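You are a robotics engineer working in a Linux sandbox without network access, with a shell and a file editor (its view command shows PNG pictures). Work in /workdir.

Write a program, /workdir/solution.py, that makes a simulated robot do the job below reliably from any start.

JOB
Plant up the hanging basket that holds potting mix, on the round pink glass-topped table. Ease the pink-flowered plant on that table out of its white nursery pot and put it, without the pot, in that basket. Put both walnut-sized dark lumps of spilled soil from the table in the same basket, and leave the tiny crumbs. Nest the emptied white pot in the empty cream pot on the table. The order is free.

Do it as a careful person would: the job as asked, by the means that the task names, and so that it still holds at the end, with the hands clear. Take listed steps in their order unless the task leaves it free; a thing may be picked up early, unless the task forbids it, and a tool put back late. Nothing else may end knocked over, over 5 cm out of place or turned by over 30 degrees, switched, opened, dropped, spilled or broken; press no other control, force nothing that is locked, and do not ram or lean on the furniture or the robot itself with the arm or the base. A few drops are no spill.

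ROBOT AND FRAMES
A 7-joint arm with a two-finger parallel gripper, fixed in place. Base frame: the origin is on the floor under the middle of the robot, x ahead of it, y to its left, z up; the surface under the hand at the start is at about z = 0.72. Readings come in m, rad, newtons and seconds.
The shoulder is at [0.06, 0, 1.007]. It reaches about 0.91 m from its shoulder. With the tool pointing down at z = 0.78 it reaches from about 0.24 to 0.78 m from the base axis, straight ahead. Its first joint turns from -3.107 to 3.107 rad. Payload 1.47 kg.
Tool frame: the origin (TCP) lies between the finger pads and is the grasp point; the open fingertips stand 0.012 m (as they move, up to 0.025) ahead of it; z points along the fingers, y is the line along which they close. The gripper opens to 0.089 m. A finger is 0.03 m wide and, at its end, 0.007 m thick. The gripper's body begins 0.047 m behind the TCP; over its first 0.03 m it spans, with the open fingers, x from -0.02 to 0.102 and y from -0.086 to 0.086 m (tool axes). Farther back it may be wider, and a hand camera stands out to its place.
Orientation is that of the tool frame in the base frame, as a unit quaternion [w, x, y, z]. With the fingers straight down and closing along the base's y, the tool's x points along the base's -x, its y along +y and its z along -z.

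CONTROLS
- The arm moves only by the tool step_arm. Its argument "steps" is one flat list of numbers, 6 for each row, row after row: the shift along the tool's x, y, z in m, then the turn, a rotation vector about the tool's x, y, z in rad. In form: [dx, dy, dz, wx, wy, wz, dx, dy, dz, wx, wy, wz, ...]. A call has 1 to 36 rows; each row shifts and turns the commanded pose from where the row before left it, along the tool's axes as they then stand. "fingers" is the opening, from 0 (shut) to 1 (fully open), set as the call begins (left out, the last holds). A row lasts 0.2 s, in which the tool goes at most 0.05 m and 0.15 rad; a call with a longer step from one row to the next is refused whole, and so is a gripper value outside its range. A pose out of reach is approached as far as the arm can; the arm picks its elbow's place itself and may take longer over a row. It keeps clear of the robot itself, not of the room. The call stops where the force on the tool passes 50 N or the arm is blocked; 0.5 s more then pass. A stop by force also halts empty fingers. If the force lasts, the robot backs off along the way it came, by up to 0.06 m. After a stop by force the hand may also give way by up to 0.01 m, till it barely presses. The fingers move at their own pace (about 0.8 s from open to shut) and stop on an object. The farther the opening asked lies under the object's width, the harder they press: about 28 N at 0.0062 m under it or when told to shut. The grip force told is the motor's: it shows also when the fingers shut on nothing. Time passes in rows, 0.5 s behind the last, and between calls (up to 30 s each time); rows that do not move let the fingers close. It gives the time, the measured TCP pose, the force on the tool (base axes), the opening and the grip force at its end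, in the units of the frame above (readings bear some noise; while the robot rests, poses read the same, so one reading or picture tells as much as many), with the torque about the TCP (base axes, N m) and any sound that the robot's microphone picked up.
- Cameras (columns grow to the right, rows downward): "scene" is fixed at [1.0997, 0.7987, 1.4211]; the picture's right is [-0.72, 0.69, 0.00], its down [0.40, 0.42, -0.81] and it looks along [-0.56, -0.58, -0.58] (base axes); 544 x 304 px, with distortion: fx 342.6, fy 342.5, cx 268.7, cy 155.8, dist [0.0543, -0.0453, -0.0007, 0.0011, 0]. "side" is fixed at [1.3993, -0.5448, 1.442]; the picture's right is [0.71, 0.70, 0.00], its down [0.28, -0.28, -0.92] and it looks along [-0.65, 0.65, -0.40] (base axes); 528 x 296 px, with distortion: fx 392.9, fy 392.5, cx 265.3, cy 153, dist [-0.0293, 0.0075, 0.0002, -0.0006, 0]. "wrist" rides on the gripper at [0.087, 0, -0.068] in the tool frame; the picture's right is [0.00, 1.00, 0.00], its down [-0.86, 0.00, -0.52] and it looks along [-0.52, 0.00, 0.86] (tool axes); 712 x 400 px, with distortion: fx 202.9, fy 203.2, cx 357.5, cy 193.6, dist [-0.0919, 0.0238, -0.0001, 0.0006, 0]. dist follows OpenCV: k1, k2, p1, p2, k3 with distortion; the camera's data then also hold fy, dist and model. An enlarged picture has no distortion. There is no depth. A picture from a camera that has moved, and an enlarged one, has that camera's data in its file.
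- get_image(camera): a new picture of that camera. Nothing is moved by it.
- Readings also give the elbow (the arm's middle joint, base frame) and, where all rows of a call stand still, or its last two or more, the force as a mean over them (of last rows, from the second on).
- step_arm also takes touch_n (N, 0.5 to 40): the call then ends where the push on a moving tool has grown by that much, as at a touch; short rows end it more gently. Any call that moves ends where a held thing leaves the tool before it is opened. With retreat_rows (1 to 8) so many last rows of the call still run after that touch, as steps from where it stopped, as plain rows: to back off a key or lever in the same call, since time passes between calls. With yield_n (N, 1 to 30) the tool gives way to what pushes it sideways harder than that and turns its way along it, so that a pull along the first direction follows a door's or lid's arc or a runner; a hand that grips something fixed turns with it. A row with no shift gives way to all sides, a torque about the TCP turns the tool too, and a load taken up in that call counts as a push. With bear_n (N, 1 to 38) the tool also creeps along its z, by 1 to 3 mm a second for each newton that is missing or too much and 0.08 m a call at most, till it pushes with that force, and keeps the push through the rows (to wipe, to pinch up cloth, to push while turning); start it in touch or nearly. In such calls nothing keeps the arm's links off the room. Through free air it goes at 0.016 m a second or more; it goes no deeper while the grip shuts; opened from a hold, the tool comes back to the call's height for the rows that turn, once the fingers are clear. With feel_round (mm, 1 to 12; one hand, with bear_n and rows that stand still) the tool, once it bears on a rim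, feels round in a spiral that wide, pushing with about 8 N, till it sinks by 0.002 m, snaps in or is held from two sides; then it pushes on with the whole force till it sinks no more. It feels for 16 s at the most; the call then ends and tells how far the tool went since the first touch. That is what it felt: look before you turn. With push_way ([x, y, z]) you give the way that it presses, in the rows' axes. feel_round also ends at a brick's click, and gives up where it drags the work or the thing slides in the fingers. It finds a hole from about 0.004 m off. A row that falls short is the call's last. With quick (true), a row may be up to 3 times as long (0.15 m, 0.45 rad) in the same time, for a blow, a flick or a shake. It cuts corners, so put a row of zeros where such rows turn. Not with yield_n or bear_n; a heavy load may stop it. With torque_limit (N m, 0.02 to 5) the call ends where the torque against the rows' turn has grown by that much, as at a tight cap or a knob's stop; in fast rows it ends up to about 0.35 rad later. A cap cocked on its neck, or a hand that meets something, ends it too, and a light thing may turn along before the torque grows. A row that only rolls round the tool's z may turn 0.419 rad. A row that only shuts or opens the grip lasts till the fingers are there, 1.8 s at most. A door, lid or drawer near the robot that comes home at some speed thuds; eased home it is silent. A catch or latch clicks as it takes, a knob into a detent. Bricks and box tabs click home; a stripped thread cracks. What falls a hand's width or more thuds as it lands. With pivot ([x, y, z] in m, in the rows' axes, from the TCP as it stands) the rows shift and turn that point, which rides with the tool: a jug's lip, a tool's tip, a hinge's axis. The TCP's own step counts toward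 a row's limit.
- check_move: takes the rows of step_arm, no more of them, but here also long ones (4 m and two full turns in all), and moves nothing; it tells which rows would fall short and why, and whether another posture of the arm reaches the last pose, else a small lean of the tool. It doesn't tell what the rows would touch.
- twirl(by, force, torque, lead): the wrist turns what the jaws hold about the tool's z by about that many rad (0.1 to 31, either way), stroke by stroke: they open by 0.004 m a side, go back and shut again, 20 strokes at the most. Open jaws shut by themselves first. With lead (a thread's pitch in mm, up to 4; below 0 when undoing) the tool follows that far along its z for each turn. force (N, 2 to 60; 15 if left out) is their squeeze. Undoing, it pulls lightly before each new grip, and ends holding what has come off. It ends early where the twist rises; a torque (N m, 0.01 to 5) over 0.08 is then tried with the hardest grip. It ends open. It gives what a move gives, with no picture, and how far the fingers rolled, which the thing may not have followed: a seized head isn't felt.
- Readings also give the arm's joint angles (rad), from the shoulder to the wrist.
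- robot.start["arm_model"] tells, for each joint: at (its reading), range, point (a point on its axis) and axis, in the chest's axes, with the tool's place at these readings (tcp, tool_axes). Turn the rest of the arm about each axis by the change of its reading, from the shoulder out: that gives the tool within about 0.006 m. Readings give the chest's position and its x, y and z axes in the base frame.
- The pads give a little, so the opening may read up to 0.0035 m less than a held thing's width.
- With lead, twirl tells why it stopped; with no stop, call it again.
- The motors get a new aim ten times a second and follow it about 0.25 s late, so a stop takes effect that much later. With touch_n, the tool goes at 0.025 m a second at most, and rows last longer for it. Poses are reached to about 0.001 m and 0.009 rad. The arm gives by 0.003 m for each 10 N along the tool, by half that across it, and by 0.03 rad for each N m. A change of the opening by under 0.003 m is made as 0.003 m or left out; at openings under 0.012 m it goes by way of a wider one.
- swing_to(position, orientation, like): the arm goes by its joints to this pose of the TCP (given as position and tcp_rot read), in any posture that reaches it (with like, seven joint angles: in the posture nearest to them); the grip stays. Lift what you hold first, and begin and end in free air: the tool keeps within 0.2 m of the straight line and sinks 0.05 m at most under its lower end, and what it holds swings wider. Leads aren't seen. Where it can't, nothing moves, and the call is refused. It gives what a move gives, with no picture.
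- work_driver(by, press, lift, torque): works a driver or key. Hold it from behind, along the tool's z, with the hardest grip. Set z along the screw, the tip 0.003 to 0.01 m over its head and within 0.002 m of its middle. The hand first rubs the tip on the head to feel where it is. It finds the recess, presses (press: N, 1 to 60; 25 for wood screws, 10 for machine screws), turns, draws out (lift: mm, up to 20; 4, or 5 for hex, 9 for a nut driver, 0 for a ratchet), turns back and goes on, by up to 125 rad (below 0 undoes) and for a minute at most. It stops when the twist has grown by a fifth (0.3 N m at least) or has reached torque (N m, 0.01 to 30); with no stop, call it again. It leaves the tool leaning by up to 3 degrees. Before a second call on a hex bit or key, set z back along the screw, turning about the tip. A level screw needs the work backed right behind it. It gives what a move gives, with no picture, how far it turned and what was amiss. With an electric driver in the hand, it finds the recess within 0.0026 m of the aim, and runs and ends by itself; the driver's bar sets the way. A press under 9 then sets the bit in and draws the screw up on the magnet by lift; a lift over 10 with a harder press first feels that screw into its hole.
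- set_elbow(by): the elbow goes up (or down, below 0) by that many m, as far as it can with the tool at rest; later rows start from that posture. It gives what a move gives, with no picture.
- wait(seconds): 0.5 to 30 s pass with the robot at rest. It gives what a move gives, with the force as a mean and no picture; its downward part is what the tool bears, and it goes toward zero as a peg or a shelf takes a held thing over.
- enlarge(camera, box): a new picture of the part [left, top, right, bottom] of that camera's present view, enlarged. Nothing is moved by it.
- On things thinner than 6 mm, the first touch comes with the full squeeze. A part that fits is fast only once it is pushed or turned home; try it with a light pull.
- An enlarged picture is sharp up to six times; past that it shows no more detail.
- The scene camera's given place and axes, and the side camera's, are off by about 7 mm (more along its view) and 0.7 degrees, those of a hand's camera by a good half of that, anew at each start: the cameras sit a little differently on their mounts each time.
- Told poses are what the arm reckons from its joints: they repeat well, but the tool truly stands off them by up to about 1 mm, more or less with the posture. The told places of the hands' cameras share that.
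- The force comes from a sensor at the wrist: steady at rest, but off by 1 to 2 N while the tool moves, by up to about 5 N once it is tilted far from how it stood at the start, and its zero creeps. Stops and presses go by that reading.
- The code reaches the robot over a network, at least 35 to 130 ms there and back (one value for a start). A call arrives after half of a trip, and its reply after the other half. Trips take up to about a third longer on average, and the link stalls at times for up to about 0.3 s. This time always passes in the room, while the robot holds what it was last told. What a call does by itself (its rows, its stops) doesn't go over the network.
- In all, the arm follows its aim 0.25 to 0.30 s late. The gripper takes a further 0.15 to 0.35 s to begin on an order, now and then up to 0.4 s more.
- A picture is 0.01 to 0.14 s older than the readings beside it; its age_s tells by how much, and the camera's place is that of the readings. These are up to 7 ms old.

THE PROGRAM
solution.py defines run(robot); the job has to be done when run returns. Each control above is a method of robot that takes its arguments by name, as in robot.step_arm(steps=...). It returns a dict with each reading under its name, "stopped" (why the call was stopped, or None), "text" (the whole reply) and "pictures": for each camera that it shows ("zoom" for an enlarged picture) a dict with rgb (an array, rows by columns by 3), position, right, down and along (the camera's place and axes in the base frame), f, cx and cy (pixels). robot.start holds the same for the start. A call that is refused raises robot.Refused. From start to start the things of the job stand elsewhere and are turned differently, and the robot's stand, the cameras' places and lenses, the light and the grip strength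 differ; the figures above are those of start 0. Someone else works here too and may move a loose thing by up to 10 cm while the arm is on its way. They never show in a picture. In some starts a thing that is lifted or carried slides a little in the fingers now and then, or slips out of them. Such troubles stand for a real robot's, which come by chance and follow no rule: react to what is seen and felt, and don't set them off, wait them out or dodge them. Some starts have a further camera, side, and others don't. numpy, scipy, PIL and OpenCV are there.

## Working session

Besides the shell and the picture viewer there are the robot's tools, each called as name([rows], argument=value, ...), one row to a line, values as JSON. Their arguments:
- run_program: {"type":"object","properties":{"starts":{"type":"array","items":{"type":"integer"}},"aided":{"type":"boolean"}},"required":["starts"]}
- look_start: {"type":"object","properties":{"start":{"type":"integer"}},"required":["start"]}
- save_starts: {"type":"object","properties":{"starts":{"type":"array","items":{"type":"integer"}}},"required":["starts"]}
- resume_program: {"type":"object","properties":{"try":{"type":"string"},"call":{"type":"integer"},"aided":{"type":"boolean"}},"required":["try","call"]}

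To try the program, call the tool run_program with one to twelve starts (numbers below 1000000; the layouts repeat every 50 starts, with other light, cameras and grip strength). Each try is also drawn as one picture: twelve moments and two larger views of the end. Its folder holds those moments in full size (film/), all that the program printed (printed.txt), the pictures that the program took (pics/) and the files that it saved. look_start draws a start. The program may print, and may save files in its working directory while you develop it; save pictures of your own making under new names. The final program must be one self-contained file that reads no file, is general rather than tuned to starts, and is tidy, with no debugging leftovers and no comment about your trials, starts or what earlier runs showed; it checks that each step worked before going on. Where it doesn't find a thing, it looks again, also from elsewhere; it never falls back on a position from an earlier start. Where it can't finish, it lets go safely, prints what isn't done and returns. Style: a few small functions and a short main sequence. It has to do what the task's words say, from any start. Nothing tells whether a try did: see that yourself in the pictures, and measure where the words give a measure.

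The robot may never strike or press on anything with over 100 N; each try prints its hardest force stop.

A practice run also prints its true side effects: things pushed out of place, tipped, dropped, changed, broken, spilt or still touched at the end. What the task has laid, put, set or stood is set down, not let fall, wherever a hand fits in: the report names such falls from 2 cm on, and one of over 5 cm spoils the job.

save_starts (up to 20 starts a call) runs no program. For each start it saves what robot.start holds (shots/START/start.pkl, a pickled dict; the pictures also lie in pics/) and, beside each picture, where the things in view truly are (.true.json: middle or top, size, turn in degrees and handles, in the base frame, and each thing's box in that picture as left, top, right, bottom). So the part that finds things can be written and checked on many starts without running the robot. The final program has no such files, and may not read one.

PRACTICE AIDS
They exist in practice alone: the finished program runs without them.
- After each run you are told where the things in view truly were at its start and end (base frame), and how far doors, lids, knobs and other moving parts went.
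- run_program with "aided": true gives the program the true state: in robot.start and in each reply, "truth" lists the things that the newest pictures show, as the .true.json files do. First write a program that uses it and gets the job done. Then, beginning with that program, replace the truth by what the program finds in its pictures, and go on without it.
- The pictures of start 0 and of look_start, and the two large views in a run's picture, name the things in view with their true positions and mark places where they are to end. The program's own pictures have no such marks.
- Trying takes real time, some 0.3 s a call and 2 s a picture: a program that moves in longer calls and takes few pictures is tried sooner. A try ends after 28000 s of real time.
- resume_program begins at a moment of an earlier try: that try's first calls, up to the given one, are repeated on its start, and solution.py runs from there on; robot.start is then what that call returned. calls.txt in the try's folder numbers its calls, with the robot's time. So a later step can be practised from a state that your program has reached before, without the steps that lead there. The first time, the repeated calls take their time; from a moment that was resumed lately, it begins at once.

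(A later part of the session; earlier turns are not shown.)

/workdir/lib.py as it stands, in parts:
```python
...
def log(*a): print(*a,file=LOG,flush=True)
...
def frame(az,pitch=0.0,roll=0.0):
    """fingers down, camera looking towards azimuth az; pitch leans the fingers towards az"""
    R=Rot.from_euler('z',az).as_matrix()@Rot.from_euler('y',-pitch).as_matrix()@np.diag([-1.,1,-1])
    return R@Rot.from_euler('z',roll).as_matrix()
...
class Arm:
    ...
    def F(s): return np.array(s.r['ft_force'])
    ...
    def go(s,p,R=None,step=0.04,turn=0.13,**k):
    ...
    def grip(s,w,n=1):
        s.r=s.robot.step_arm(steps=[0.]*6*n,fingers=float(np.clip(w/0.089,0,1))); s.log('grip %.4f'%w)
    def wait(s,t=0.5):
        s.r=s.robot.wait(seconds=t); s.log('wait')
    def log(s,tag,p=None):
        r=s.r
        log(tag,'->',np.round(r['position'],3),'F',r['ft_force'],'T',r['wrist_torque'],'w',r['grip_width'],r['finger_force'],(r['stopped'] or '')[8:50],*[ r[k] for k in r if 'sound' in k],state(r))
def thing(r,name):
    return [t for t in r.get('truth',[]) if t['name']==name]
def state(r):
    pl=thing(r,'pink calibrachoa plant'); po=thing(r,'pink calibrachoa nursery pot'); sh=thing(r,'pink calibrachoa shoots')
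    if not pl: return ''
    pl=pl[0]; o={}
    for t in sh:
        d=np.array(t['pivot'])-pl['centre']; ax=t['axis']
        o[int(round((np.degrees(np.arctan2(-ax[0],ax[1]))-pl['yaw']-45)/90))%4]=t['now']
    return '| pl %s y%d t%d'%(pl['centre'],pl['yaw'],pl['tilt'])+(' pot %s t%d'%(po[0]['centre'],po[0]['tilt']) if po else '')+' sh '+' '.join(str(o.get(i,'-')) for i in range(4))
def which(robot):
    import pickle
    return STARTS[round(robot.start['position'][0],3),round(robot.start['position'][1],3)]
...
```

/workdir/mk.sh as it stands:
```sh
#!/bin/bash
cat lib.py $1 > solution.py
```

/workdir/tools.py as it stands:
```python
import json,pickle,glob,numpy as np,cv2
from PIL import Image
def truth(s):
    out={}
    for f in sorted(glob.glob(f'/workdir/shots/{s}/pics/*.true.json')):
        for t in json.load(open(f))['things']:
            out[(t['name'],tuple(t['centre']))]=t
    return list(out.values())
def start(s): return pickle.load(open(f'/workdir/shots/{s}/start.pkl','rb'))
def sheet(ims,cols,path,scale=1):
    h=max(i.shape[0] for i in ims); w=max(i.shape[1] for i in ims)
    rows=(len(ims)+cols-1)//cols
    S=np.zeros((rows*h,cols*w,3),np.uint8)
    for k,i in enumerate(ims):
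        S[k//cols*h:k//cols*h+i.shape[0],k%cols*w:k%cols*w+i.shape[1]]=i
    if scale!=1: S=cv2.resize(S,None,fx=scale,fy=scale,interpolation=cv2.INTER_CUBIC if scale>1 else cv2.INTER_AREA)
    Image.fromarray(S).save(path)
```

run_program(starts=[0,32,24], aided=true)

```text
start 0: the program ran to its end; ended at 112 s after 92 calls; force stops 0; side effects: none; picture: runs/009_start0/film.png
truly, at the start (base frame, m): pink calibrachoa plant middle [0.413, 0.158, 0.776], turned -45.0 degrees; planted hanging basket middle [0.679, 0.379, 0.798], turned -35.0 degrees; soil clod middle [0.441, -0.01, 0.736], turned 29.0 degrees; soil clod middle [0.57, 0.038, 0.732], turned -29.0 degrees; pink calibrachoa nursery pot middle [0.413, 0.158, 0.781], turned -165.0 degrees; spare nursery pot middle [0.707, 0.057, 0.781], turned -45.0 degrees; plant label middle [0.417, 0.374, 0.89], turned 51.0 degrees; plant food jar lid middle [0.395, 0.393, 0.88], turned -39.0 degrees; pink calibrachoa shoots middle [0.412, 0.221, 0.901], turned to 0.2 degrees (shut 0.0, open -50.0); plant food jar middle [0.395, 0.393, 0.803], turned -39.0 degrees; pink calibrachoa shoots middle [0.343, 0.167, 0.874], turned to 0.2 degrees (shut 0.0, open -50.0); pink calibrachoa shoots middle [0.473, 0.154, 0.904], turned to 0.1 degrees (shut 0.0, open -50.0); pink calibrachoa shoots middle [0.419, 0.096, 0.896], turned to 0.1 degrees (shut 0.0, open -50.0); basket hanger hook middle [0.481, 0.474, 0.723], turned 15.0 degrees
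truly, at the end (base frame, m): pink calibrachoa plant middle [0.441, 0.133, 0.776], turned -20.0 degrees; planted hanging basket middle [0.679, 0.379, 0.798], turned -35.0 degrees; soil clod middle [0.441, -0.01, 0.736], turned 29.0 degrees; soil clod middle [0.57, 0.038, 0.732], turned -29.0 degrees; pink calibrachoa nursery pot middle [0.439, 0.134, 0.781], turned -143.0 degrees; spare nursery pot middle [0.707, 0.057, 0.781], turned -45.0 degrees; pink calibrachoa shoots middle [0.499, 0.155, 0.903], turned to 1.2 degrees (shut 0.0, open -50.0); pink calibrachoa shoots middle [0.412, 0.19, 0.9], turned to 1.3 degrees (shut 0.0, open -50.0); pink calibrachoa shoots middle [0.473, 0.079, 0.895], turned to 0.4 degrees (shut 0.0, open -50.0); pink calibrachoa shoots middle [0.373, 0.11, 0.873], turned to 1.1 degrees (shut 0.0, open -50.0); plant label middle [0.417, 0.374, 0.89], turned 51.0 degrees; plant food jar lid middle [0.395, 0.393, 0.88], turned -39.0 degrees; plant food jar middle [0.395, 0.393, 0.803], turned -39.0 degrees; soil crumb middle [0.326, 0.242, 0.724], turned -45.0 degrees; soil crumb middle [0.336, 0.272, 0.725], turned -45.0 degrees; soil crumb middle [0.339, 0.305, 0.724], turned -45.0 degrees
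truly, parts that move: pink calibrachoa shoots turns from 0 (shut) to -50 (open) degrees: 0.2 at the start, 0.2 to 0.2 on the way, 0.2 at the end; pink calibrachoa shoots turns from 0 (shut) to -50 (open) degrees: 0.2 at the start, 0.2 to 0.2 on the way, 0.2 at the end; pink calibrachoa shoots turns from 0 (shut) to -50 (open) degrees: 0.1 at the start, 0.1 to 14.2 on the way, 14.1 at the end; pink calibrachoa shoots turns from 0 (shut) to -50 (open) degrees: 0.1 at the start, 0.1 to 0.2 on the way, 0.2 at the end; pink calibrachoa shoots turns from 0 (shut) to -50 (open) degrees: 1.1 at the start, 1.1 to 6.6 on the way, 6.6 at the end; pink calibrachoa shoots turns from 0 (shut) to -50 (open) degrees: 0.2 at the start, 0.2 to 1.1 on the way, 1.1 at the end; pink calibrachoa shoots turns from 0 (shut) to -50 (open) degrees: 0.2 at the start, 0.2 to 0.2 on the way, 0.2 at the end; pink calibrachoa shoots turns from 0 (shut) to -50 (open) degrees: 0.7 at the start, 0.7 to 1.7 on the way, 1.6 at the end
x 0.028 y 0.000 ang 0 pitch 0 | z 0.925 Fmax 11.8 | w 0.090 f 17 -> w 0.085 f 0 Fz -0.2 rise 0.000 | pl [0.433, 0.149, 0.776] y-39 t0 pot [0.432, 0.15, 0.781] t0 sh 1.1 0.2 0.7 0.2
x 0.020 y 0.010 ang 0 pitch 10 | z 0.921 Fmax 10.6 | w 0.090 f 17 -> w 0.086 f 0 Fz -0.5 rise 0.000 | pl [0.433, 0.142, 0.776] y-32 t0 pot [0.431, 0.143, 0.781] t0 sh 1.3 1.5 1.2 0.3
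x 0.012 y 0.010 ang 0 pitch 0 | z 0.941 Fmax 6.9 | w 0.085 f 18 -> w 0.082 f 0 Fz -0.3 rise 0.000 | pl [0.439, 0.135, 0.776] y-25 t0 pot [0.437, 0.137, 0.781] t0 sh -0.4 1.5 -0.1 0.3
x 0.035 y 0.010 ang 0 pitch -10 | z 0.937 Fmax 7.3 | w 0.090 f 16 -> w 0.086 f 0 Fz 0.3 rise 0.000 | pl [0.44, 0.134, 0.776] y-24 t0 pot [0.438, 0.136, 0.781] t0 sh 12.5 1.4 1.3 0.4

start 32: the program ran to its end; ended at 170 s after 126 calls; force stops 0; side effects: none; picture: runs/009_start32/film.png
truly, at the start (base frame, m): pink calibrachoa plant middle [0.413, 0.158, 0.776], turned -45.0 degrees; planted hanging basket middle [0.679, 0.379, 0.798], turned -35.0 degrees; soil clod middle [0.461, -0.002, 0.736], turned 84.0 degrees; soil clod middle [0.616, -0.016, 0.732], turned -16.0 degrees; pink calibrachoa nursery pot middle [0.413, 0.158, 0.781], turned -165.0 degrees; spare nursery pot middle [0.707, 0.057, 0.781], turned -45.0 degrees; pink calibrachoa shoots middle [0.412, 0.221, 0.901], turned to 0.2 degrees (shut 0.0, open -50.0); plant label middle [0.417, 0.374, 0.89], turned 51.0 degrees; pink calibrachoa shoots middle [0.473, 0.154, 0.904], turned to 0.1 degrees (shut 0.0, open -50.0); pink calibrachoa shoots middle [0.343, 0.167, 0.874], turned to 0.2 degrees (shut 0.0, open -50.0); plant food jar lid middle [0.395, 0.393, 0.88], turned -39.0 degrees; pink calibrachoa shoots middle [0.419, 0.096, 0.896], turned to 0.1 degrees (shut 0.0, open -50.0); plant food jar middle [0.395, 0.393, 0.803], turned -39.0 degrees
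truly, at the end (base frame, m): pink calibrachoa plant middle [0.412, 0.181, 0.776], turned -30.0 degrees; planted hanging basket middle [0.679, 0.379, 0.798], turned -35.0 degrees; soil clod middle [0.461, -0.002, 0.736], turned 84.0 degrees; soil clod middle [0.616, -0.016, 0.732], turned -16.0 degrees; pink calibrachoa nursery pot middle [0.411, 0.178, 0.781], turned -147.0 degrees; spare nursery pot middle [0.707, 0.057, 0.781], turned -45.0 degrees; pink calibrachoa shoots middle [0.473, 0.193, 0.903], turned to 1.5 degrees (shut 0.0, open -50.0); pink calibrachoa shoots middle [0.433, 0.122, 0.895], turned to 0.8 degrees (shut 0.0, open -50.0); pink calibrachoa shoots middle [0.394, 0.242, 0.901], turned to 0.4 degrees (shut 0.0, open -50.0); pink calibrachoa shoots middle [0.341, 0.171, 0.873], turned to 0.9 degrees (shut 0.0, open -50.0); plant label middle [0.417, 0.374, 0.89], turned 51.0 degrees; plant food jar lid middle [0.395, 0.393, 0.88], turned -39.0 degrees; plant food jar middle [0.395, 0.393, 0.803], turned -39.0 degrees; soil crumb middle [0.339, 0.305, 0.724], turned -45.0 degrees; basket hanger cord middle [0.498, 0.392, 0.723]
truly, parts that move: pink calibrachoa shoots turns from 0 (shut) to -50 (open) degrees: 0.2 at the start, 0.2 to 8.4 on the way, 8.4 at the end; pink calibrachoa shoots turns from 0 (shut) to -50 (open) degrees: 0.1 at the start, 0.1 to 0.8 on the way, 0.8 at the end; pink calibrachoa shoots turns from 0 (shut) to -50 (open) degrees: 0.2 at the start, 0.2 to 0.2 on the way, 0.2 at the end; pink calibrachoa shoots turns from 0 (shut) to -50 (open) degrees: 0.1 at the start, 0.1 to 0.2 on the way, 0.2 at the end; pink calibrachoa shoots turns from 0 (shut) to -50 (open) degrees: 2.2 at the start, 2.2 to 2.2 on the way, 2.2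 at the end; pink calibrachoa shoots turns from 0 (shut) to -50 (open) degrees: 0.2 at the start, 0.2 to 0.2 on the way, 0.2 at the end; pink calibrachoa shoots turns from 0 (shut) to -50 (open) degrees: 8.5 at the start, 8.5 to 8.5 on the way, 8.5 at the end; pink calibrachoa shoots turns from 0 (shut) to -50 (open) degrees: 0.2 at the start, 0.2 to 0.2 on the way, 0.2 at the end
x 0.035 y 0.033 ang -45 pitch 0 | z 0.921 Fmax 10.9 | w 0.090 f 17 -> w 0.085 f 0 Fz -0.3 rise 0.000 | pl [0.402, 0.159, 0.776] y-48 t0 pot [0.402, 0.159, 0.781] t0 sh 2.9 6.0 0.4 0.2
x 0.030 y -0.030 ang 45 pitch 0 | z 0.937 Fmax 8.8 | w 0.090 f 17 -> w 0.086 f 0 Fz -0.5 rise 0.000 | pl [0.428, 0.13, 0.776] y-49 t0 pot [0.427, 0.132, 0.781] t0 sh 0.9 0.1 0.6 1.1
x 0.050 y -0.045 ang 90 pitch 0 | z 0.937 Fmax 11.7 | w 0.008 f 3 -> w 0.007 f 0 Fz 0.1 rise 0.000 | pl [0.401, 0.165, 0.776] y-80 t0 pot [0.4, 0.163, 0.781] t0 sh 1.2 0.7 0.8 0.4
x 0.030 y -0.045 ang 90 pitch 0 | z 0.965 Fmax 7.8 | w 0.008 f 0 -> w 0.008 f 0 Fz -0.5 rise 0.000 | pl [0.405, 0.177, 0.776] y-45 t0 pot [0.404, 0.175, 0.781] t0 sh -0.3 0.4 0.8 0.7

start 24: the program ran to its end; ended at 185 s after 135 calls; force stops 0; side effects: none; picture: runs/009_start24/film.png
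truly, at the start (base frame, m): pink calibrachoa plant middle [0.413, 0.158, 0.776], turned -45.0 degrees; planted hanging basket middle [0.679, 0.379, 0.798], turned -35.0 degrees; soil clod middle [0.48, 0.051, 0.736], turned 13.0 degrees; soil clod middle [0.549, 0.109, 0.732], turned 15.0 degrees; pink calibrachoa nursery pot middle [0.413, 0.158, 0.781], turned -165.0 degrees; spare nursery pot middle [0.707, 0.057, 0.781], turned -45.0 degrees; pink calibrachoa shoots middle [0.343, 0.167, 0.874], turned to 0.2 degrees (shut 0.0, open -50.0); pink calibrachoa shoots middle [0.412, 0.221, 0.901], turned to 0.2 degrees (shut 0.0, open -50.0); plant food jar lid middle [0.395, 0.393, 0.88], turned -39.0 degrees; plant label middle [0.417, 0.374, 0.89], turned 51.0 degrees; pink calibrachoa shoots middle [0.419, 0.096, 0.896], turned to 0.1 degrees (shut 0.0, open -50.0); pink calibrachoa shoots middle [0.473, 0.154, 0.904], turned to 0.1 degrees (shut 0.0, open -50.0); plant food jar middle [0.395, 0.393, 0.803], turned -39.0 degrees
truly, at the end (base frame, m): pink calibrachoa plant middle [0.42, 0.224, 0.776], turned -39.0 degrees; planted hanging basket middle [0.679, 0.379, 0.798], turned -35.0 degrees; soil clod middle [0.48, 0.051, 0.736], turned 13.0 degrees; soil clod middle [0.549, 0.109, 0.732], turned 15.0 degrees; pink calibrachoa nursery pot middle [0.42, 0.224, 0.781], turned -163.0 degrees; spare nursery pot middle [0.707, 0.057, 0.781], turned -45.0 degrees; pink calibrachoa shoots middle [0.411, 0.289, 0.9], turned to 1.4 degrees (shut 0.0, open -50.0); pink calibrachoa shoots middle [0.481, 0.227, 0.903], turned to 1.3 degrees (shut 0.0, open -50.0); plant label middle [0.413, 0.377, 0.89], turned 46.0 degrees; plant food jar lid middle [0.393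, 0.399, 0.88], turned -44.0 degrees; pink calibrachoa shoots middle [0.432, 0.164, 0.896], turned to 0.1 degrees (shut 0.0, open -50.0); pink calibrachoa shoots middle [0.348, 0.226, 0.873], turned to 0.8 degrees (shut 0.0, open -50.0); plant food jar middle [0.393, 0.399, 0.803], turned -44.0 degrees; basket hanger cord middle [0.498, 0.392, 0.723]
truly, parts that move: pink calibrachoa shoots turns from 0 (shut) to -50 (open) degrees: 0.2 at the start, 0.2 to 0.8 on the way, 0.8 at the end; pink calibrachoa shoots turns from 0 (shut) to -50 (open) degrees: 0.2 at the start, 0.2 to 15 on the way, 15 at the end; pink calibrachoa shoots turns from 0 (shut) to -50 (open) degrees: 0.1 at the start, 0.1 to 0.2 on the way, 0.2 at the end; pink calibrachoa shoots turns from 0 (shut) to -50 (open) degrees: 0.1 at the start, 0.1 to 0.2 on the way, 0.2 at the end; pink calibrachoa shoots turns from 0 (shut) to -50 (open) degrees: 15.1 at the start, 15.1 to 15.1 on the way, 15.1 at the end; pink calibrachoa shoots turns from 0 (shut) to -50 (open) degrees: 0.2 at the start, 0.2 to 0.2 on the way, 0.2 at the end; pink calibrachoa shoots turns from 0 (shut) to -50 (open) degrees: 1.3 at the start, 1.3 to 1.3 on the way, 1.3 at the end; pink calibrachoa shoots turns from 0 (shut) to -50 (open) degrees: 0.2 at the start, 0.2 to 0.2 on the way, 0.2 at the end
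x 0.000 y 0.035 ang 90 pitch 0 | z 0.917 Fmax 1.0 | w 0.082 f 16 -> w 0.079 f 0 Fz 0.1 rise 0.000 | pl [0.416, 0.158, 0.776] y-42 t0 pot [0.414, 0.158, 0.781] t0 sh 0.2 12.8 1.6 0.2
x 0.000 y -0.025 ang -90 pitch 0 | z 0.925 Fmax 7.2 | w 0.010 f 1 -> w 0.009 f 0 Fz -1.0 rise 0.000 | pl [0.409, 0.185, 0.776] y-35 t0 pot [0.409, 0.183, 0.781] t0 sh 0.3 0.7 1.2 0.7
x -0.015 y 0.000 ang 180 pitch 0 | z 0.949 Fmax 6.1 | w 0.008 f 0 -> w 0.008 f 0 Fz 0.3 rise 0.000 | pl [0.422, 0.226, 0.776] y-40 t0 pot [0.42, 0.225, 0.781] t0 sh -0.4 -2.0 1.3 -0.1
x 0.030 y 0.035 ang 135 pitch 0 | z 0.937 Fmax 10.3 | w 0.088 f 16 -> w 0.085 f 0 Fz -0.4 rise 0.000 | pl [0.419, 0.225, 0.776] y-39 t0 pot [0.42, 0.224, 0.781] t0 sh 0.3 1.3 0.8 0.1
```

```bash
cd /workdir; f(){ sed 's/T \[[^]]*\]//; s/pot \[.*\] t[0-9]*//; s/-> //' | cut -c1-190; }; grep -A23 'TRIAL 0.0 0.035' runs/009_start24/log.txt | tail -19 | f;  grep -A22 'TRIAL 0.028' runs/009_start0/log.txt | tail -14 | f
```

```text
go [0.413 0.237 0.985] F [-0.2, 0.0, 0.1]  w 0.0888 0.0  | pl [0.413, 0.158, 0.776] y-45 t0  sh 0.1 0.2 0.2 0.1
go [0.413 0.238 0.981] F [-0.3, -0.3, 0.0]  w 0.0888 0.1  | pl [0.413, 0.158, 0.776] y-45 t0  sh 0.1 0.2 0.2 0.1
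go [0.413 0.237 0.977] F [-0.1, 0.0, -0.1]  w 0.0888 0.1  | pl [0.413, 0.158, 0.776] y-45 t0  sh 0.1 0.2 0.2 0.1
go [0.413 0.238 0.973] F [0.0, 0.0, 0.2]  w 0.0888 0.0  | pl [0.413, 0.158, 0.776] y-45 t0  sh 0.1 0.2 0.2 0.1
go [0.412 0.237 0.969] F [0.1, -0.1, 0.1]  w 0.0888 0.1  | pl [0.413, 0.158, 0.776] y-45 t0  sh 0.1 1.2 0.2 0.1
go [0.413 0.238 0.966] F [0.1, 0.1, 0.2]  w 0.0888 0.1  | pl [0.413, 0.158, 0.776] y-45 t0  sh 0.1 2.1 0.2 0.1
go [0.413 0.238 0.96 ] F [-0.2, 0.1, 0.4]  w 0.0888 0.1  | pl [0.413, 0.158, 0.776] y-45 t0  sh 0.1 3.9 0.2 0.1
go [0.413 0.238 0.957] F [-0.4, 0.0, 1.0]  w 0.0888 0.2  | pl [0.413, 0.158, 0.776] y-45 t0  sh 0.1 5.3 0.2 0.1
go [0.413 0.237 0.954] F [-0.3, 0.2, 0.3]  w 0.0888 0.1  | pl [0.413, 0.158, 0.776] y-45 t0  sh 0.1 6.3 0.2 0.1
go [0.413 0.237 0.949] F [-0.1, -0.1, 0.4]  w 0.0888 0.0  | pl [0.413, 0.158, 0.776] y-45 t0  sh 0.2 7.8 0.2 0.1
go [0.413 0.238 0.944] F [-0.5, -0.1, 0.5]  w 0.0888 0.1  | pl [0.413, 0.158, 0.776] y-45 t0  sh 0.2 9.6 0.2 0.2
go [0.413 0.237 0.941] F [-0.2, -0.1, 1.0]  w 0.0888 0.2  | pl [0.413, 0.158, 0.776] y-45 t0  sh 0.2 10.8 0.2 0.2
go [0.412 0.238 0.937] F [-0.3, -0.1, 0.4]  w 0.0888 0.1  | pl [0.413, 0.158, 0.776] y-45 t0  sh 0.2 13.0 0.2 0.2
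go [0.414 0.238 0.933] F [0.0, -0.3, 0.5]  w 0.0888 0.0  | pl [0.413, 0.158, 0.776] y-45 t0  sh 0.2 14.1 0.2 0.2
go [0.413 0.237 0.93 ] F [0.2, -0.6, 1.2]  w 0.0888 0.1  | pl [0.413, 0.158, 0.776] y-45 t0  sh 0.2 15.0 0.8 0.2
grip 0.0855 [0.413 0.237 0.93 ] F [0.2, -0.8, 1.2]  w 0.0859 1.5  | pl [0.413, 0.158, 0.776] y-45 t0  sh 0.2 15.1 1.3 0.2
grip 0.0820 [0.413 0.237 0.929] F [0.0, 0.0, 0.6]  w 0.0888 0.1 in row 1: the held thing left the tool; th | pl [0.416, 0.158, 0.776] y-43 t0  sh 0.2 15.4 1.5 0.2
grip 0.0785 [0.413 0.238 0.93 ] F [-0.5, 0.1, 2.5]  w 0.0823 15.8  | pl [0.416, 0.158, 0.776] y-42 t0  sh 0.2 16.9 1.7 0.2
go [0.413 0.237 0.945] F [0.1, -0.1, 0.2]  w 0.0684 0.1 in row 4: the held thing left the tool; th | pl [0.416, 0.159, 0.777] y-42 t1  sh 0.2 15.5 1.6 0.2
go [0.485 0.158 0.969] F [0.3, 0.0, 2.0]  w 0.0887 0.0  | pl [0.413, 0.158, 0.776] y-45 t0  sh 4.3 0.2 0.2 0.1
go [0.486 0.158 0.966] F [0.4, -0.5, 2.5]  w 0.0893 0.1  | pl [0.413, 0.158, 0.776] y-45 t0  sh 6.8 0.2 0.2 0.1
go [0.485 0.158 0.96 ] F [0.0, 0.1, -0.1]  w 0.0887 0.0  | pl [0.413, 0.158, 0.776] y-45 t0  sh 9.0 0.2 0.2 0.1
go [0.486 0.158 0.958] F [-0.2, 0.0, 0.5]  w 0.0887 0.1  | pl [0.413, 0.158, 0.776] y-45 t0  sh 9.4 0.2 0.2 0.1
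go [0.486 0.158 0.952] F [-0.3, -0.1, 0.4]  w 0.0887 0.0  | pl [0.413, 0.158, 0.776] y-45 t0  sh 10.7 0.2 0.2 0.1
go [0.486 0.158 0.95 ] F [-0.1, 0.0, 0.5]  w 0.0887 0.0  | pl [0.413, 0.158, 0.776] y-45 t0  sh 11.4 0.2 0.2 0.2
go [0.486 0.158 0.945] F [0.0, -0.3, 1.0]  w 0.0893 0.0  | pl [0.413, 0.158, 0.776] y-45 t0  sh 12.9 0.2 0.2 0.2
go [0.486 0.158 0.944] F [0.4, 0.3, 4.3]  w 0.0896 0.5  | pl [0.413, 0.158, 0.776] y-45 t0  sh 13.4 0.2 0.2 0.2
go [0.487 0.158 0.942] F [2.1, 0.2, 12.0]  w 0.09 0.5  | pl [0.413, 0.158, 0.776] y-45 t0  sh 14.1 0.2 0.2 0.2
wait [0.487 0.158 0.942] F [2.0, -0.1, 12.0]  w 0.09 0.2  | pl [0.413, 0.158, 0.776] y-45 t0  sh 14.2 0.2 0.2 0.2
grip 0.0855 [0.487 0.158 0.942] F [2.4, -0.3, 12.2]  w 0.09 16.7  | pl [0.413, 0.158, 0.776] y-45 t0  sh 14.1 0.2 0.2 0.2
go [0.484 0.158 0.965] F [0.0, -0.4, -0.1]  w 0.0851 0.0 in row 7: the held thing left the tool; th | pl [0.433, 0.149, 0.776] y-39 t0  sh 1.1 0.2 0.7 0.2
wait [0.484 0.158 0.965] F [0.0, -0.3, 0.0]  w 0.0851 0.0  | pl [0.433, 0.149, 0.776] y-39 t0  sh 1.1 0.2 0.7 0.2
go [0.486 0.158 0.959] F [0.1, -0.5, 1.2]  w 0.0857 0.6 in row 4: the force on the tool changed by | pl [0.433, 0.149, 0.776] y-39 t0  sh 1.5 0.3 1.0 0.2
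```

```bash
cd /workdir; cat > trial.py <<'E'
def plant_pose(a):
    t=thing(a.r,'pink calibrachoa plant')
    if t: return np.array(t[0]['centre'][:2]),np.radians(t[0]['yaw']+45),t[0]['centre'][2]
    return None
def trial(a,x,y,ang,pitch,xin=0.0,ztip=0.90,flip=False,fmax=2.5,lift=0.03):
    """inner pad at (x,y) in the plant frame, outer finger towards ang (deg); moves inward by xin while going down"""
    P,yaw,_=plant_pose(a)
    Rz=Rot.from_euler('z',yaw).as_matrix()
    u=Rz@np.array([np.cos(np.radians(ang)),np.sin(np.radians(ang)),0])
    pr=np.radians(pitch)
    zt=-np.cos(pr)*np.array([0,0,1.])-np.sin(pr)*u; yt=np.cos(pr)*u-np.sin(pr)*np.array([0,0,-1.])
    s=-1 if flip else 1
    R=np.column_stack([np.cross(s*yt,zt),s*yt,zt])
    tip=np.r_[P,0]+Rz@[x,y,0]
    tcp=lambda z: tip+[0,0,z]+0.0445*yt-0.012*zt-u*xin*np.clip((0.945-z)/0.015,0,1)
    log('TRIAL',x,y,ang,pitch,xin)
    a.go(tcp(1.05),R,fingers=1.0); a.go(tcp(0.98),R)
    F0=a.F; z=0.98; fm=0
    while z>ztip:
        z-=0.003; a.go(tcp(z),R); fm=max(fm,a.F[2]-F0[2])
        if a.F[2]-F0[2]>fmax:
            a.wait()
            if a.F[2]-F0[2]>fmax: break
    s1=state(a.r).split('sh')[1]
    a.grip(0.0,1); a.wait(1)
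    ws=a.r['grip_width']; ff=a.r['finger_force']; p=a.p; ww=[]
    for i in range(3):
        a.go(a.p+[0,0,lift/3],R,step=0.005); ww.append((a.r['grip_width'],round(plant_pose(a)[2]-0.776,3)))
    a.wait(5)
    pz=plant_pose(a)[2]
    print('x %.3f y %.3f ang %d p %d in %.3f| z %.3f Fm %.1f sh%s| w %.3f'%(x,y,ang,pitch,xin,z,fm,s1,ws),ww,'w %.3f Fz %.1f rise %.3f'%(a.r['grip_width'],a.F[2]-F0[2],pz-0.776))
    if pz>0.785: a.go(p,R,step=0.005,touch_n=2)
    a.grip(0.089,4); a.go(a.p+[0,0,0.1],R,step=0.01)
E
cat > e6.py <<'E'
def run(robot):
    a=Arm(robot); k=which(robot)
    a.go([0.42,0.1,1.12],frame(-1.5))
    T={0:[(0.028,0.0,0,10,0.0),(0.0,0.035,90,10,0.0),(0.028,0.012,10,0,0.015),(0.0,0.035,90,10,0.01),(0.035,0.033,-45,0,0),(0.025,0.01,0,15,0.005),(0.0,0.033,100,20,0.0),(0.0,0.033,80,20,0.0)]}[k]
    for t in T: trial(a,*t)
E
cat lib.py trial.py e6.py > solution.py
```

```text
(no output)
```

run_program(starts=[0], aided=true)

```text
start 0: the program ran to its end; ended at 371 s after 273 calls; force stops 0; side effects: pink main pot tipped; picture: runs/010_start0/film.png
truly, at the start (base frame, m): pink calibrachoa plant middle [0.413, 0.158, 0.776], turned -45.0 degrees; planted hanging basket middle [0.679, 0.379, 0.798], turned -35.0 degrees; soil clod middle [0.441, -0.01, 0.736], turned 29.0 degrees; soil clod middle [0.57, 0.038, 0.732], turned -29.0 degrees; pink calibrachoa nursery pot middle [0.413, 0.158, 0.781], turned -165.0 degrees; spare nursery pot middle [0.707, 0.057, 0.781], turned -45.0 degrees; plant label middle [0.417, 0.374, 0.89], turned 51.0 degrees; plant food jar lid middle [0.395, 0.393, 0.88], turned -39.0 degrees; pink calibrachoa shoots middle [0.412, 0.221, 0.901], turned to 0.2 degrees (shut 0.0, open -50.0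); plant food jar middle [0.395, 0.393, 0.803], turned -39.0 degrees; pink calibrachoa shoots middle [0.343, 0.167, 0.874], turned to 0.2 degrees (shut 0.0, open -50.0); pink calibrachoa shoots middle [0.473, 0.154, 0.904], turned to 0.1 degrees (shut 0.0, open -50.0); pink calibrachoa shoots middle [0.419, 0.096, 0.896], turned to 0.1 degrees (shut 0.0, open -50.0); basket hanger hook middle [0.481, 0.474, 0.723], turned 15.0 degrees
truly, at the end (base frame, m): pink calibrachoa plant middle [0.496, 0.06, 0.771], turned 57.0 degrees; planted hanging basket middle [0.679, 0.379, 0.798], turned -35.0 degrees; soil clod middle [0.441, -0.01, 0.736], turned 29.0 degrees; soil clod middle [0.573, 0.037, 0.732], turned -27.0 degrees; pink calibrachoa nursery pot middle [0.493, 0.061, 0.775], turned -86.0 degrees; spare nursery pot middle [0.707, 0.057, 0.781], turned -45.0 degrees; pink calibrachoa shoots middle [0.404, 0.068, 0.849], turned to -1.6 degrees (shut 0.0, open -50.0); pink calibrachoa shoots middle [0.44, 0.164, 0.834], turned to -1.3 degrees (shut 0.0, open -50.0); pink calibrachoa shoots middle [0.36, 0.098, 0.779], turned to -5.0 degrees (shut 0.0, open -50.0); pink calibrachoa shoots middle [0.394, 0.16, 0.788], turned to -18.9 degrees (shut 0.0, open -50.0); plant label middle [0.417, 0.374, 0.89], turned 51.0 degrees; plant food jar lid middle [0.395, 0.393, 0.88], turned -39.0 degrees; plant food jar middle [0.395, 0.393, 0.803], turned -39.0 degrees
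truly, parts that move: pink calibrachoa shoots turns from 0 (shut) to -50 (open) degrees: 0.2 at the start, 0.2 to 0.2 on the way, 0.2 at the end; pink calibrachoa shoots turns from 0 (shut) to -50 (open) degrees: 0.2 at the start, 0.2 to 0.2 on the way, 0.2 at the end; pink calibrachoa shoots turns from 0 (shut) to -50 (open) degrees: 0.1 at the start, 0.1 to 11.9 on the way, 11.9 at the end; pink calibrachoa shoots turns from 0 (shut) to -50 (open) degrees: 0.1 at the start, 0.1 to 0.2 on the way, 0.2 at the end; pink calibrachoa shoots turns from 0 (shut) to -50 (open) degrees: 12.8 at the start, 12.8 to 12.8 on the way, 12.8 at the end; pink calibrachoa shoots turns from 0 (shut) to -50 (open) degrees: 0.2 at the start, 0.2 to 0.2 on the way, 0.2 at the end; pink calibrachoa shoots turns from 0 (shut) to -50 (open) degrees: 0.2 at the start, 0.2 to 0.2 on the way, 0.2 at the end; pink calibrachoa shoots turns from 0 (shut) to -50 (open) degrees: 0.2 at the start, 0.2 to 0.2 on the way, 0.2 at the end
x 0.028 y 0.000 ang 0 p 10 in 0.000| z 0.920 Fm 4.6 sh 12.8 0.2 0.2 0.2| w 0.090 [(0.0871, 0.0), (0.0697, 0.0), (0.056, 0.001)] w 0.000 Fz -0.3 rise 0.000
x 0.000 y 0.035 ang 90 p 10 in 0.000| z 0.911 Fm 4.0 sh 0.7 11.9 0.8 0.5| w 0.060 [(0.0472, 0.001), (0.0092, 0.004), (0.0, 0.007)] w 0.000 Fz 1.8 rise 0.005
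x 0.028 y 0.012 ang 10 p 0 in 0.015| z 0.935 Fm 3.3 sh 8.9 2.8 0.8 0.5| w 0.089 [(0.0877, 0.001), (0.0877, 0.012), (0.0877, 0.022)] w 0.088 Fz -3.7 rise 0.021
x 0.000 y 0.035 ang 90 p 10 in 0.010| z 0.923 Fm 4.2 sh 1.3 3.2 2.0 0.5| w 0.000 [(0.0, 0.01), (0.0, -0.003), (0.0, -0.004)] w 0.000 Fz -0.1 rise -0.004
x 0.035 y 0.033 ang -45 p 0 in 0.000| z 0.899 Fm 0.1 sh -11.3 -3.8 -0.8 -1.5| w 0.000 [(0.0, -0.005), (0.0, -0.005), (0.0, -0.005)] w 0.000 Fz -0.3 rise -0.005
x 0.025 y 0.010 ang 0 p 15 in 0.005| z 0.899 Fm 0.3 sh -20.6 -7.2 -0.8 -1.7| w 0.000 [(0.0, -0.005), (0.0, -0.005), (0.0, -0.005)] w 0.000 Fz -0.3 rise -0.005
x 0.000 y 0.033 ang 100 p 20 in 0.000| z 0.899 Fm 0.5 sh -18.3 -4.3 -0.8 -1.4| w 0.000 [(0.0, -0.007), (0.0, -0.007), (0.0, -0.007)] w 0.000 Fz -0.1 rise -0.007
x 0.000 y 0.033 ang 80 p 20 in 0.000| z 0.899 Fm 0.5 sh -26.2 -7.7 -1.6 -1.4| w 0.000 [(0.0, -0.005), (0.0, -0.005), (0.0, -0.005)] w 0.000 Fz -0.3 rise -0.005
```

```bash
cd /workdir
f(){ sed 's/-> //' | cut -c1-220; }; grep -A32 'TRIAL 0.028 0.012' runs/010_start0/log.txt | tail -24 | f
```

```text
go [0.441 0.138 0.971] F [-0.2, -0.4, 0.9] T [0.03, -0.01, -0.02] w 0.0887 0.4  | pl [0.437, 0.064, 0.776] y27 t0 pot [0.438, 0.062, 0.781] t0 sh 4.3 0.8 0.8 0.5
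go [0.44  0.138 0.968] F [-0.3, -0.2, 0.7] T [-0.01, -0.02, -0.02] w 0.0887 0.0  | pl [0.437, 0.064, 0.776] y27 t0 pot [0.438, 0.062, 0.781] t0 sh 5.3 0.8 0.8 0.5
go [0.44  0.139 0.964] F [0.0, -0.1, 0.5] T [-0.01, -0.01, 0.0] w 0.0887 0.4  | pl [0.437, 0.064, 0.776] y27 t0 pot [0.438, 0.062, 0.781] t0 sh 7.2 0.8 0.8 0.5
go [0.441 0.138 0.963] F [-0.6, -0.1, 1.2] T [-0.02, -0.05, -0.03] w 0.0887 0.2  | pl [0.437, 0.064, 0.776] y27 t0 pot [0.438, 0.062, 0.781] t0 sh 8.1 0.8 0.8 0.5
go [0.44  0.139 0.958] F [-0.2, -0.4, 0.7] T [0.0, 0.01, -0.02] w 0.0887 0.3  | pl [0.437, 0.064, 0.776] y27 t0 pot [0.438, 0.062, 0.781] t0 sh 9.9 0.8 0.8 0.5
go [0.441 0.137 0.956] F [-0.4, -0.3, 0.7] T [0.0, 0.0, -0.02] w 0.0887 0.5  | pl [0.437, 0.064, 0.776] y27 t0 pot [0.438, 0.062, 0.781] t0 sh 10.6 0.8 0.8 0.5
go [0.439 0.135 0.953] F [0.3, -0.4, 0.2] T [0.02, 0.01, 0.0] w 0.0887 0.6  | pl [0.437, 0.064, 0.776] y27 t0 pot [0.438, 0.062, 0.781] t0 sh 10.2 2.0 0.8 0.5
go [0.44  0.131 0.95 ] F [0.2, -0.3, 0.2] T [0.02, 0.04, -0.01] w 0.0887 0.0  | pl [0.437, 0.064, 0.776] y27 t0 pot [0.438, 0.062, 0.781] t0 sh 9.0 2.5 0.8 0.5
go [0.44  0.13  0.949] F [0.0, 1.6, 3.5] T [0.0, -0.02, -0.01] w 0.0893 0.5  | pl [0.437, 0.064, 0.776] y27 t0 pot [0.438, 0.062, 0.781] t0 sh 8.9 2.8 0.8 0.5
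wait [0.44  0.13  0.949] F [0.2, 1.6, 3.4] T [-0.02, -0.02, 0.0] w 0.0893 0.5  | pl [0.437, 0.064, 0.776] y27 t0 pot [0.438, 0.062, 0.781] t0 sh 8.9 2.8 0.8 0.5
grip 0.0000 [0.44  0.13  0.949] F [0.9, 0.8, 4.0] T [-0.05, 0.01, 0.01] w 0.0893 26.1  | pl [0.437, 0.064, 0.776] y27 t0 pot [0.438, 0.062, 0.781] t0 sh 9.0 2.7 0.8 0.5
wait [0.439 0.13  0.949] F [0.9, 0.9, 4.1] T [-0.08, 0.01, 0.01] w 0.0893 25.6  | pl [0.437, 0.064, 0.776] y27 t0 pot [0.438, 0.062, 0.781] t0 sh 9.0 2.7 0.8 0.5
go [0.439 0.13  0.955] F [0.2, -0.2, -3.2] T [0.23, 0.0, -0.01] w 0.0877 27.1  | pl [0.438, 0.069, 0.777] y27 t1 pot [0.438, 0.067, 0.781] t0 sh 7.4 2.3 0.8 0.5
go [0.439 0.129 0.967] F [0.4, -0.2, -3.2] T [0.21, 0.02, -0.01] w 0.0877 27.0  | pl [0.441, 0.069, 0.788] y26 t3 pot [0.439, 0.069, 0.781] t0 sh 8.9 1.8 0.8 0.5
go [0.439 0.129 0.976] F [0.0, -0.3, -3.4] T [0.26, -0.01, -0.01] w 0.0877 27.0  | pl [0.44, 0.069, 0.798] y27 t3 pot [0.439, 0.069, 0.781] t0 sh 9.1 1.7 0.8 0.5
wait [0.439 0.129 0.976] F [0.0, -0.3, -3.5] T [0.25, 0.0, -0.01] w 0.0877 27.3  | pl [0.441, 0.069, 0.797] y27 t3 pot [0.439, 0.069, 0.781] t0 sh 9.1 1.7 0.8 0.5
go [0.439 0.129 0.955] F [-0.1, 0.0, -3.3] T [0.19, 0.0, -0.01] w 0.0877 27.4 in row 6: the force on the tool changed by | pl [0.439, 0.068, 0.777] y27 t1 pot [0.438, 0.067, 0.781] t0 sh 7.8 2.3 0.7 0.5
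grip 0.0890 [0.44  0.13  0.956] F [0.3, -0.4, 0.2] T [0.04, 0.05, 0.0] w 0.0887 0.1  | pl [0.439, 0.07, 0.776] y27 t0 pot [0.438, 0.068, 0.781] t0 sh 4.3 1.4 1.4 0.5
go [0.44  0.13  1.057] F [0.3, -0.1, 0.4] T [0.01, 0.04, -0.01] w 0.0887 0.2  | pl [0.439, 0.07, 0.776] y27 t0 pot [0.438, 0.068, 0.781] t0 sh 1.3 1.4 1.4 0.5
TRIAL 0.0 0.035 90 10 0.01
go [0.362 0.094 1.069] F [0.5, -0.3, -0.2] T [0.03, 0.06, 0.0] w 0.0887 0.1  | pl [0.439, 0.07, 0.776] y27 t0 pot [0.438, 0.068, 0.781] t0 sh 1.3 1.4 1.4 0.5
   SHORT 0.001 0.176 [0.133, -0.693, 0.176, 2.375, 0.017, 1.302, 2.161] time_s: 144.4 position: [0.3619, 0.0943, 1.0694] tcp_rot: [0.053, -0.585, 0.807, -0.07] ft_force: [0.5, -0.3, -0.2] wrist_torque: [0.03, 0.06, 0.0] 
go [0.362 0.095 0.999] F [0.3, -0.2, 0.0] T [0.03, 0.05, 0.0] w 0.0887 0.0  | pl [0.439, 0.07, 0.776] y27 t0 pot [0.438, 0.068, 0.781] t0 sh 1.3 1.4 1.4 0.5
   SHORT 0.001 0.173 [0.129, -0.686, 0.208, 2.569, 0.03, 1.108, 2.175] time_s: 145.5 position: [0.3625, 0.0949, 0.9987] tcp_rot: [0.049, -0.585, 0.806, -0.071] ft_force: [0.3, -0.2, 0.0] wrist_torque: [0.03, 0.05, 0.0] g
```

```bash
cd /workdir; cat > e7.py <<'E'
def run(robot):
    a=Arm(robot); a.log=lambda *x:None
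    k={0:0,32:1,24:2,46:3,2:3}[which(robot)]
    def pose():
        t=thing(a.r,'pink calibrachoa plant')[0]; y=np.radians(t['yaw']+45+90*k)
        return np.array(t['centre'][:2]),y
    def sh():
        s=state(a.r).split('sh ')[1].split(); return np.array([float(x) if x!='-' else 0 for x in s])
    P,y=pose()
    a.go([*P,1.1],frame(-1.5)); a.grip(0.0,5)
    out=[]
    sgn=[1,1,-1,-1][k]
    for ph in np.radians(np.arange(-48,49,12)):
        P,y=pose(); u=np.array([np.cos(y+ph),np.sin(y+ph),0])
        R=frame(y+ph+[np.pi*0.75,np.pi*0.75,np.pi*0.25,-np.pi*0.25][k])
        c=[np.array([sx*0.015,sy*0.007,0.025]) for sx in (-1,1) for sy in (-1,1)]
        c=min(c,key=lambda c:(R@c)@u)
        at=lambda r,z: np.r_[P,z]+r*u-R@c
        r=0.155
        a.go(at(r,1.02),R); a.go(at(r,0.89),R)
        for z in (0.89,0.905,0.92,0.93,0.94,0.95,0.96):
            a.go(at(r,z),R); s0=sh(); hit=False
            while r>0.05:
                r-=0.005; a.go(at(r,z),R)
                d=sh()-s0
                if np.abs(d).max()>1.0 or np.linalg.norm(pose()[0]-P)>0.003: hit=True; break
            P1,y1=pose(); w=a.p+a.R@c-np.r_[P1,0]; w=Rot.from_euler('z',-y1).apply(w)
            j=int(np.abs(d).argmax())
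            out.append([k,np.degrees(ph),z,hit,j,*w,*sh(),*d])
            if not hit: break
            r+=0.012; P=P1; a.go(at(r,z),R)
        a.go(at(r,1.02),R)
    np.save('scan.npy',out)
E
./mk.sh e7.py; python3 -c "
from tools import *
print([s for s in (0,32,24,46,2) if any(t['name']=='pink calibrachoa plant' for t in truth(s))])"
```

```text
[0, 32, 24, 46, 2]
```

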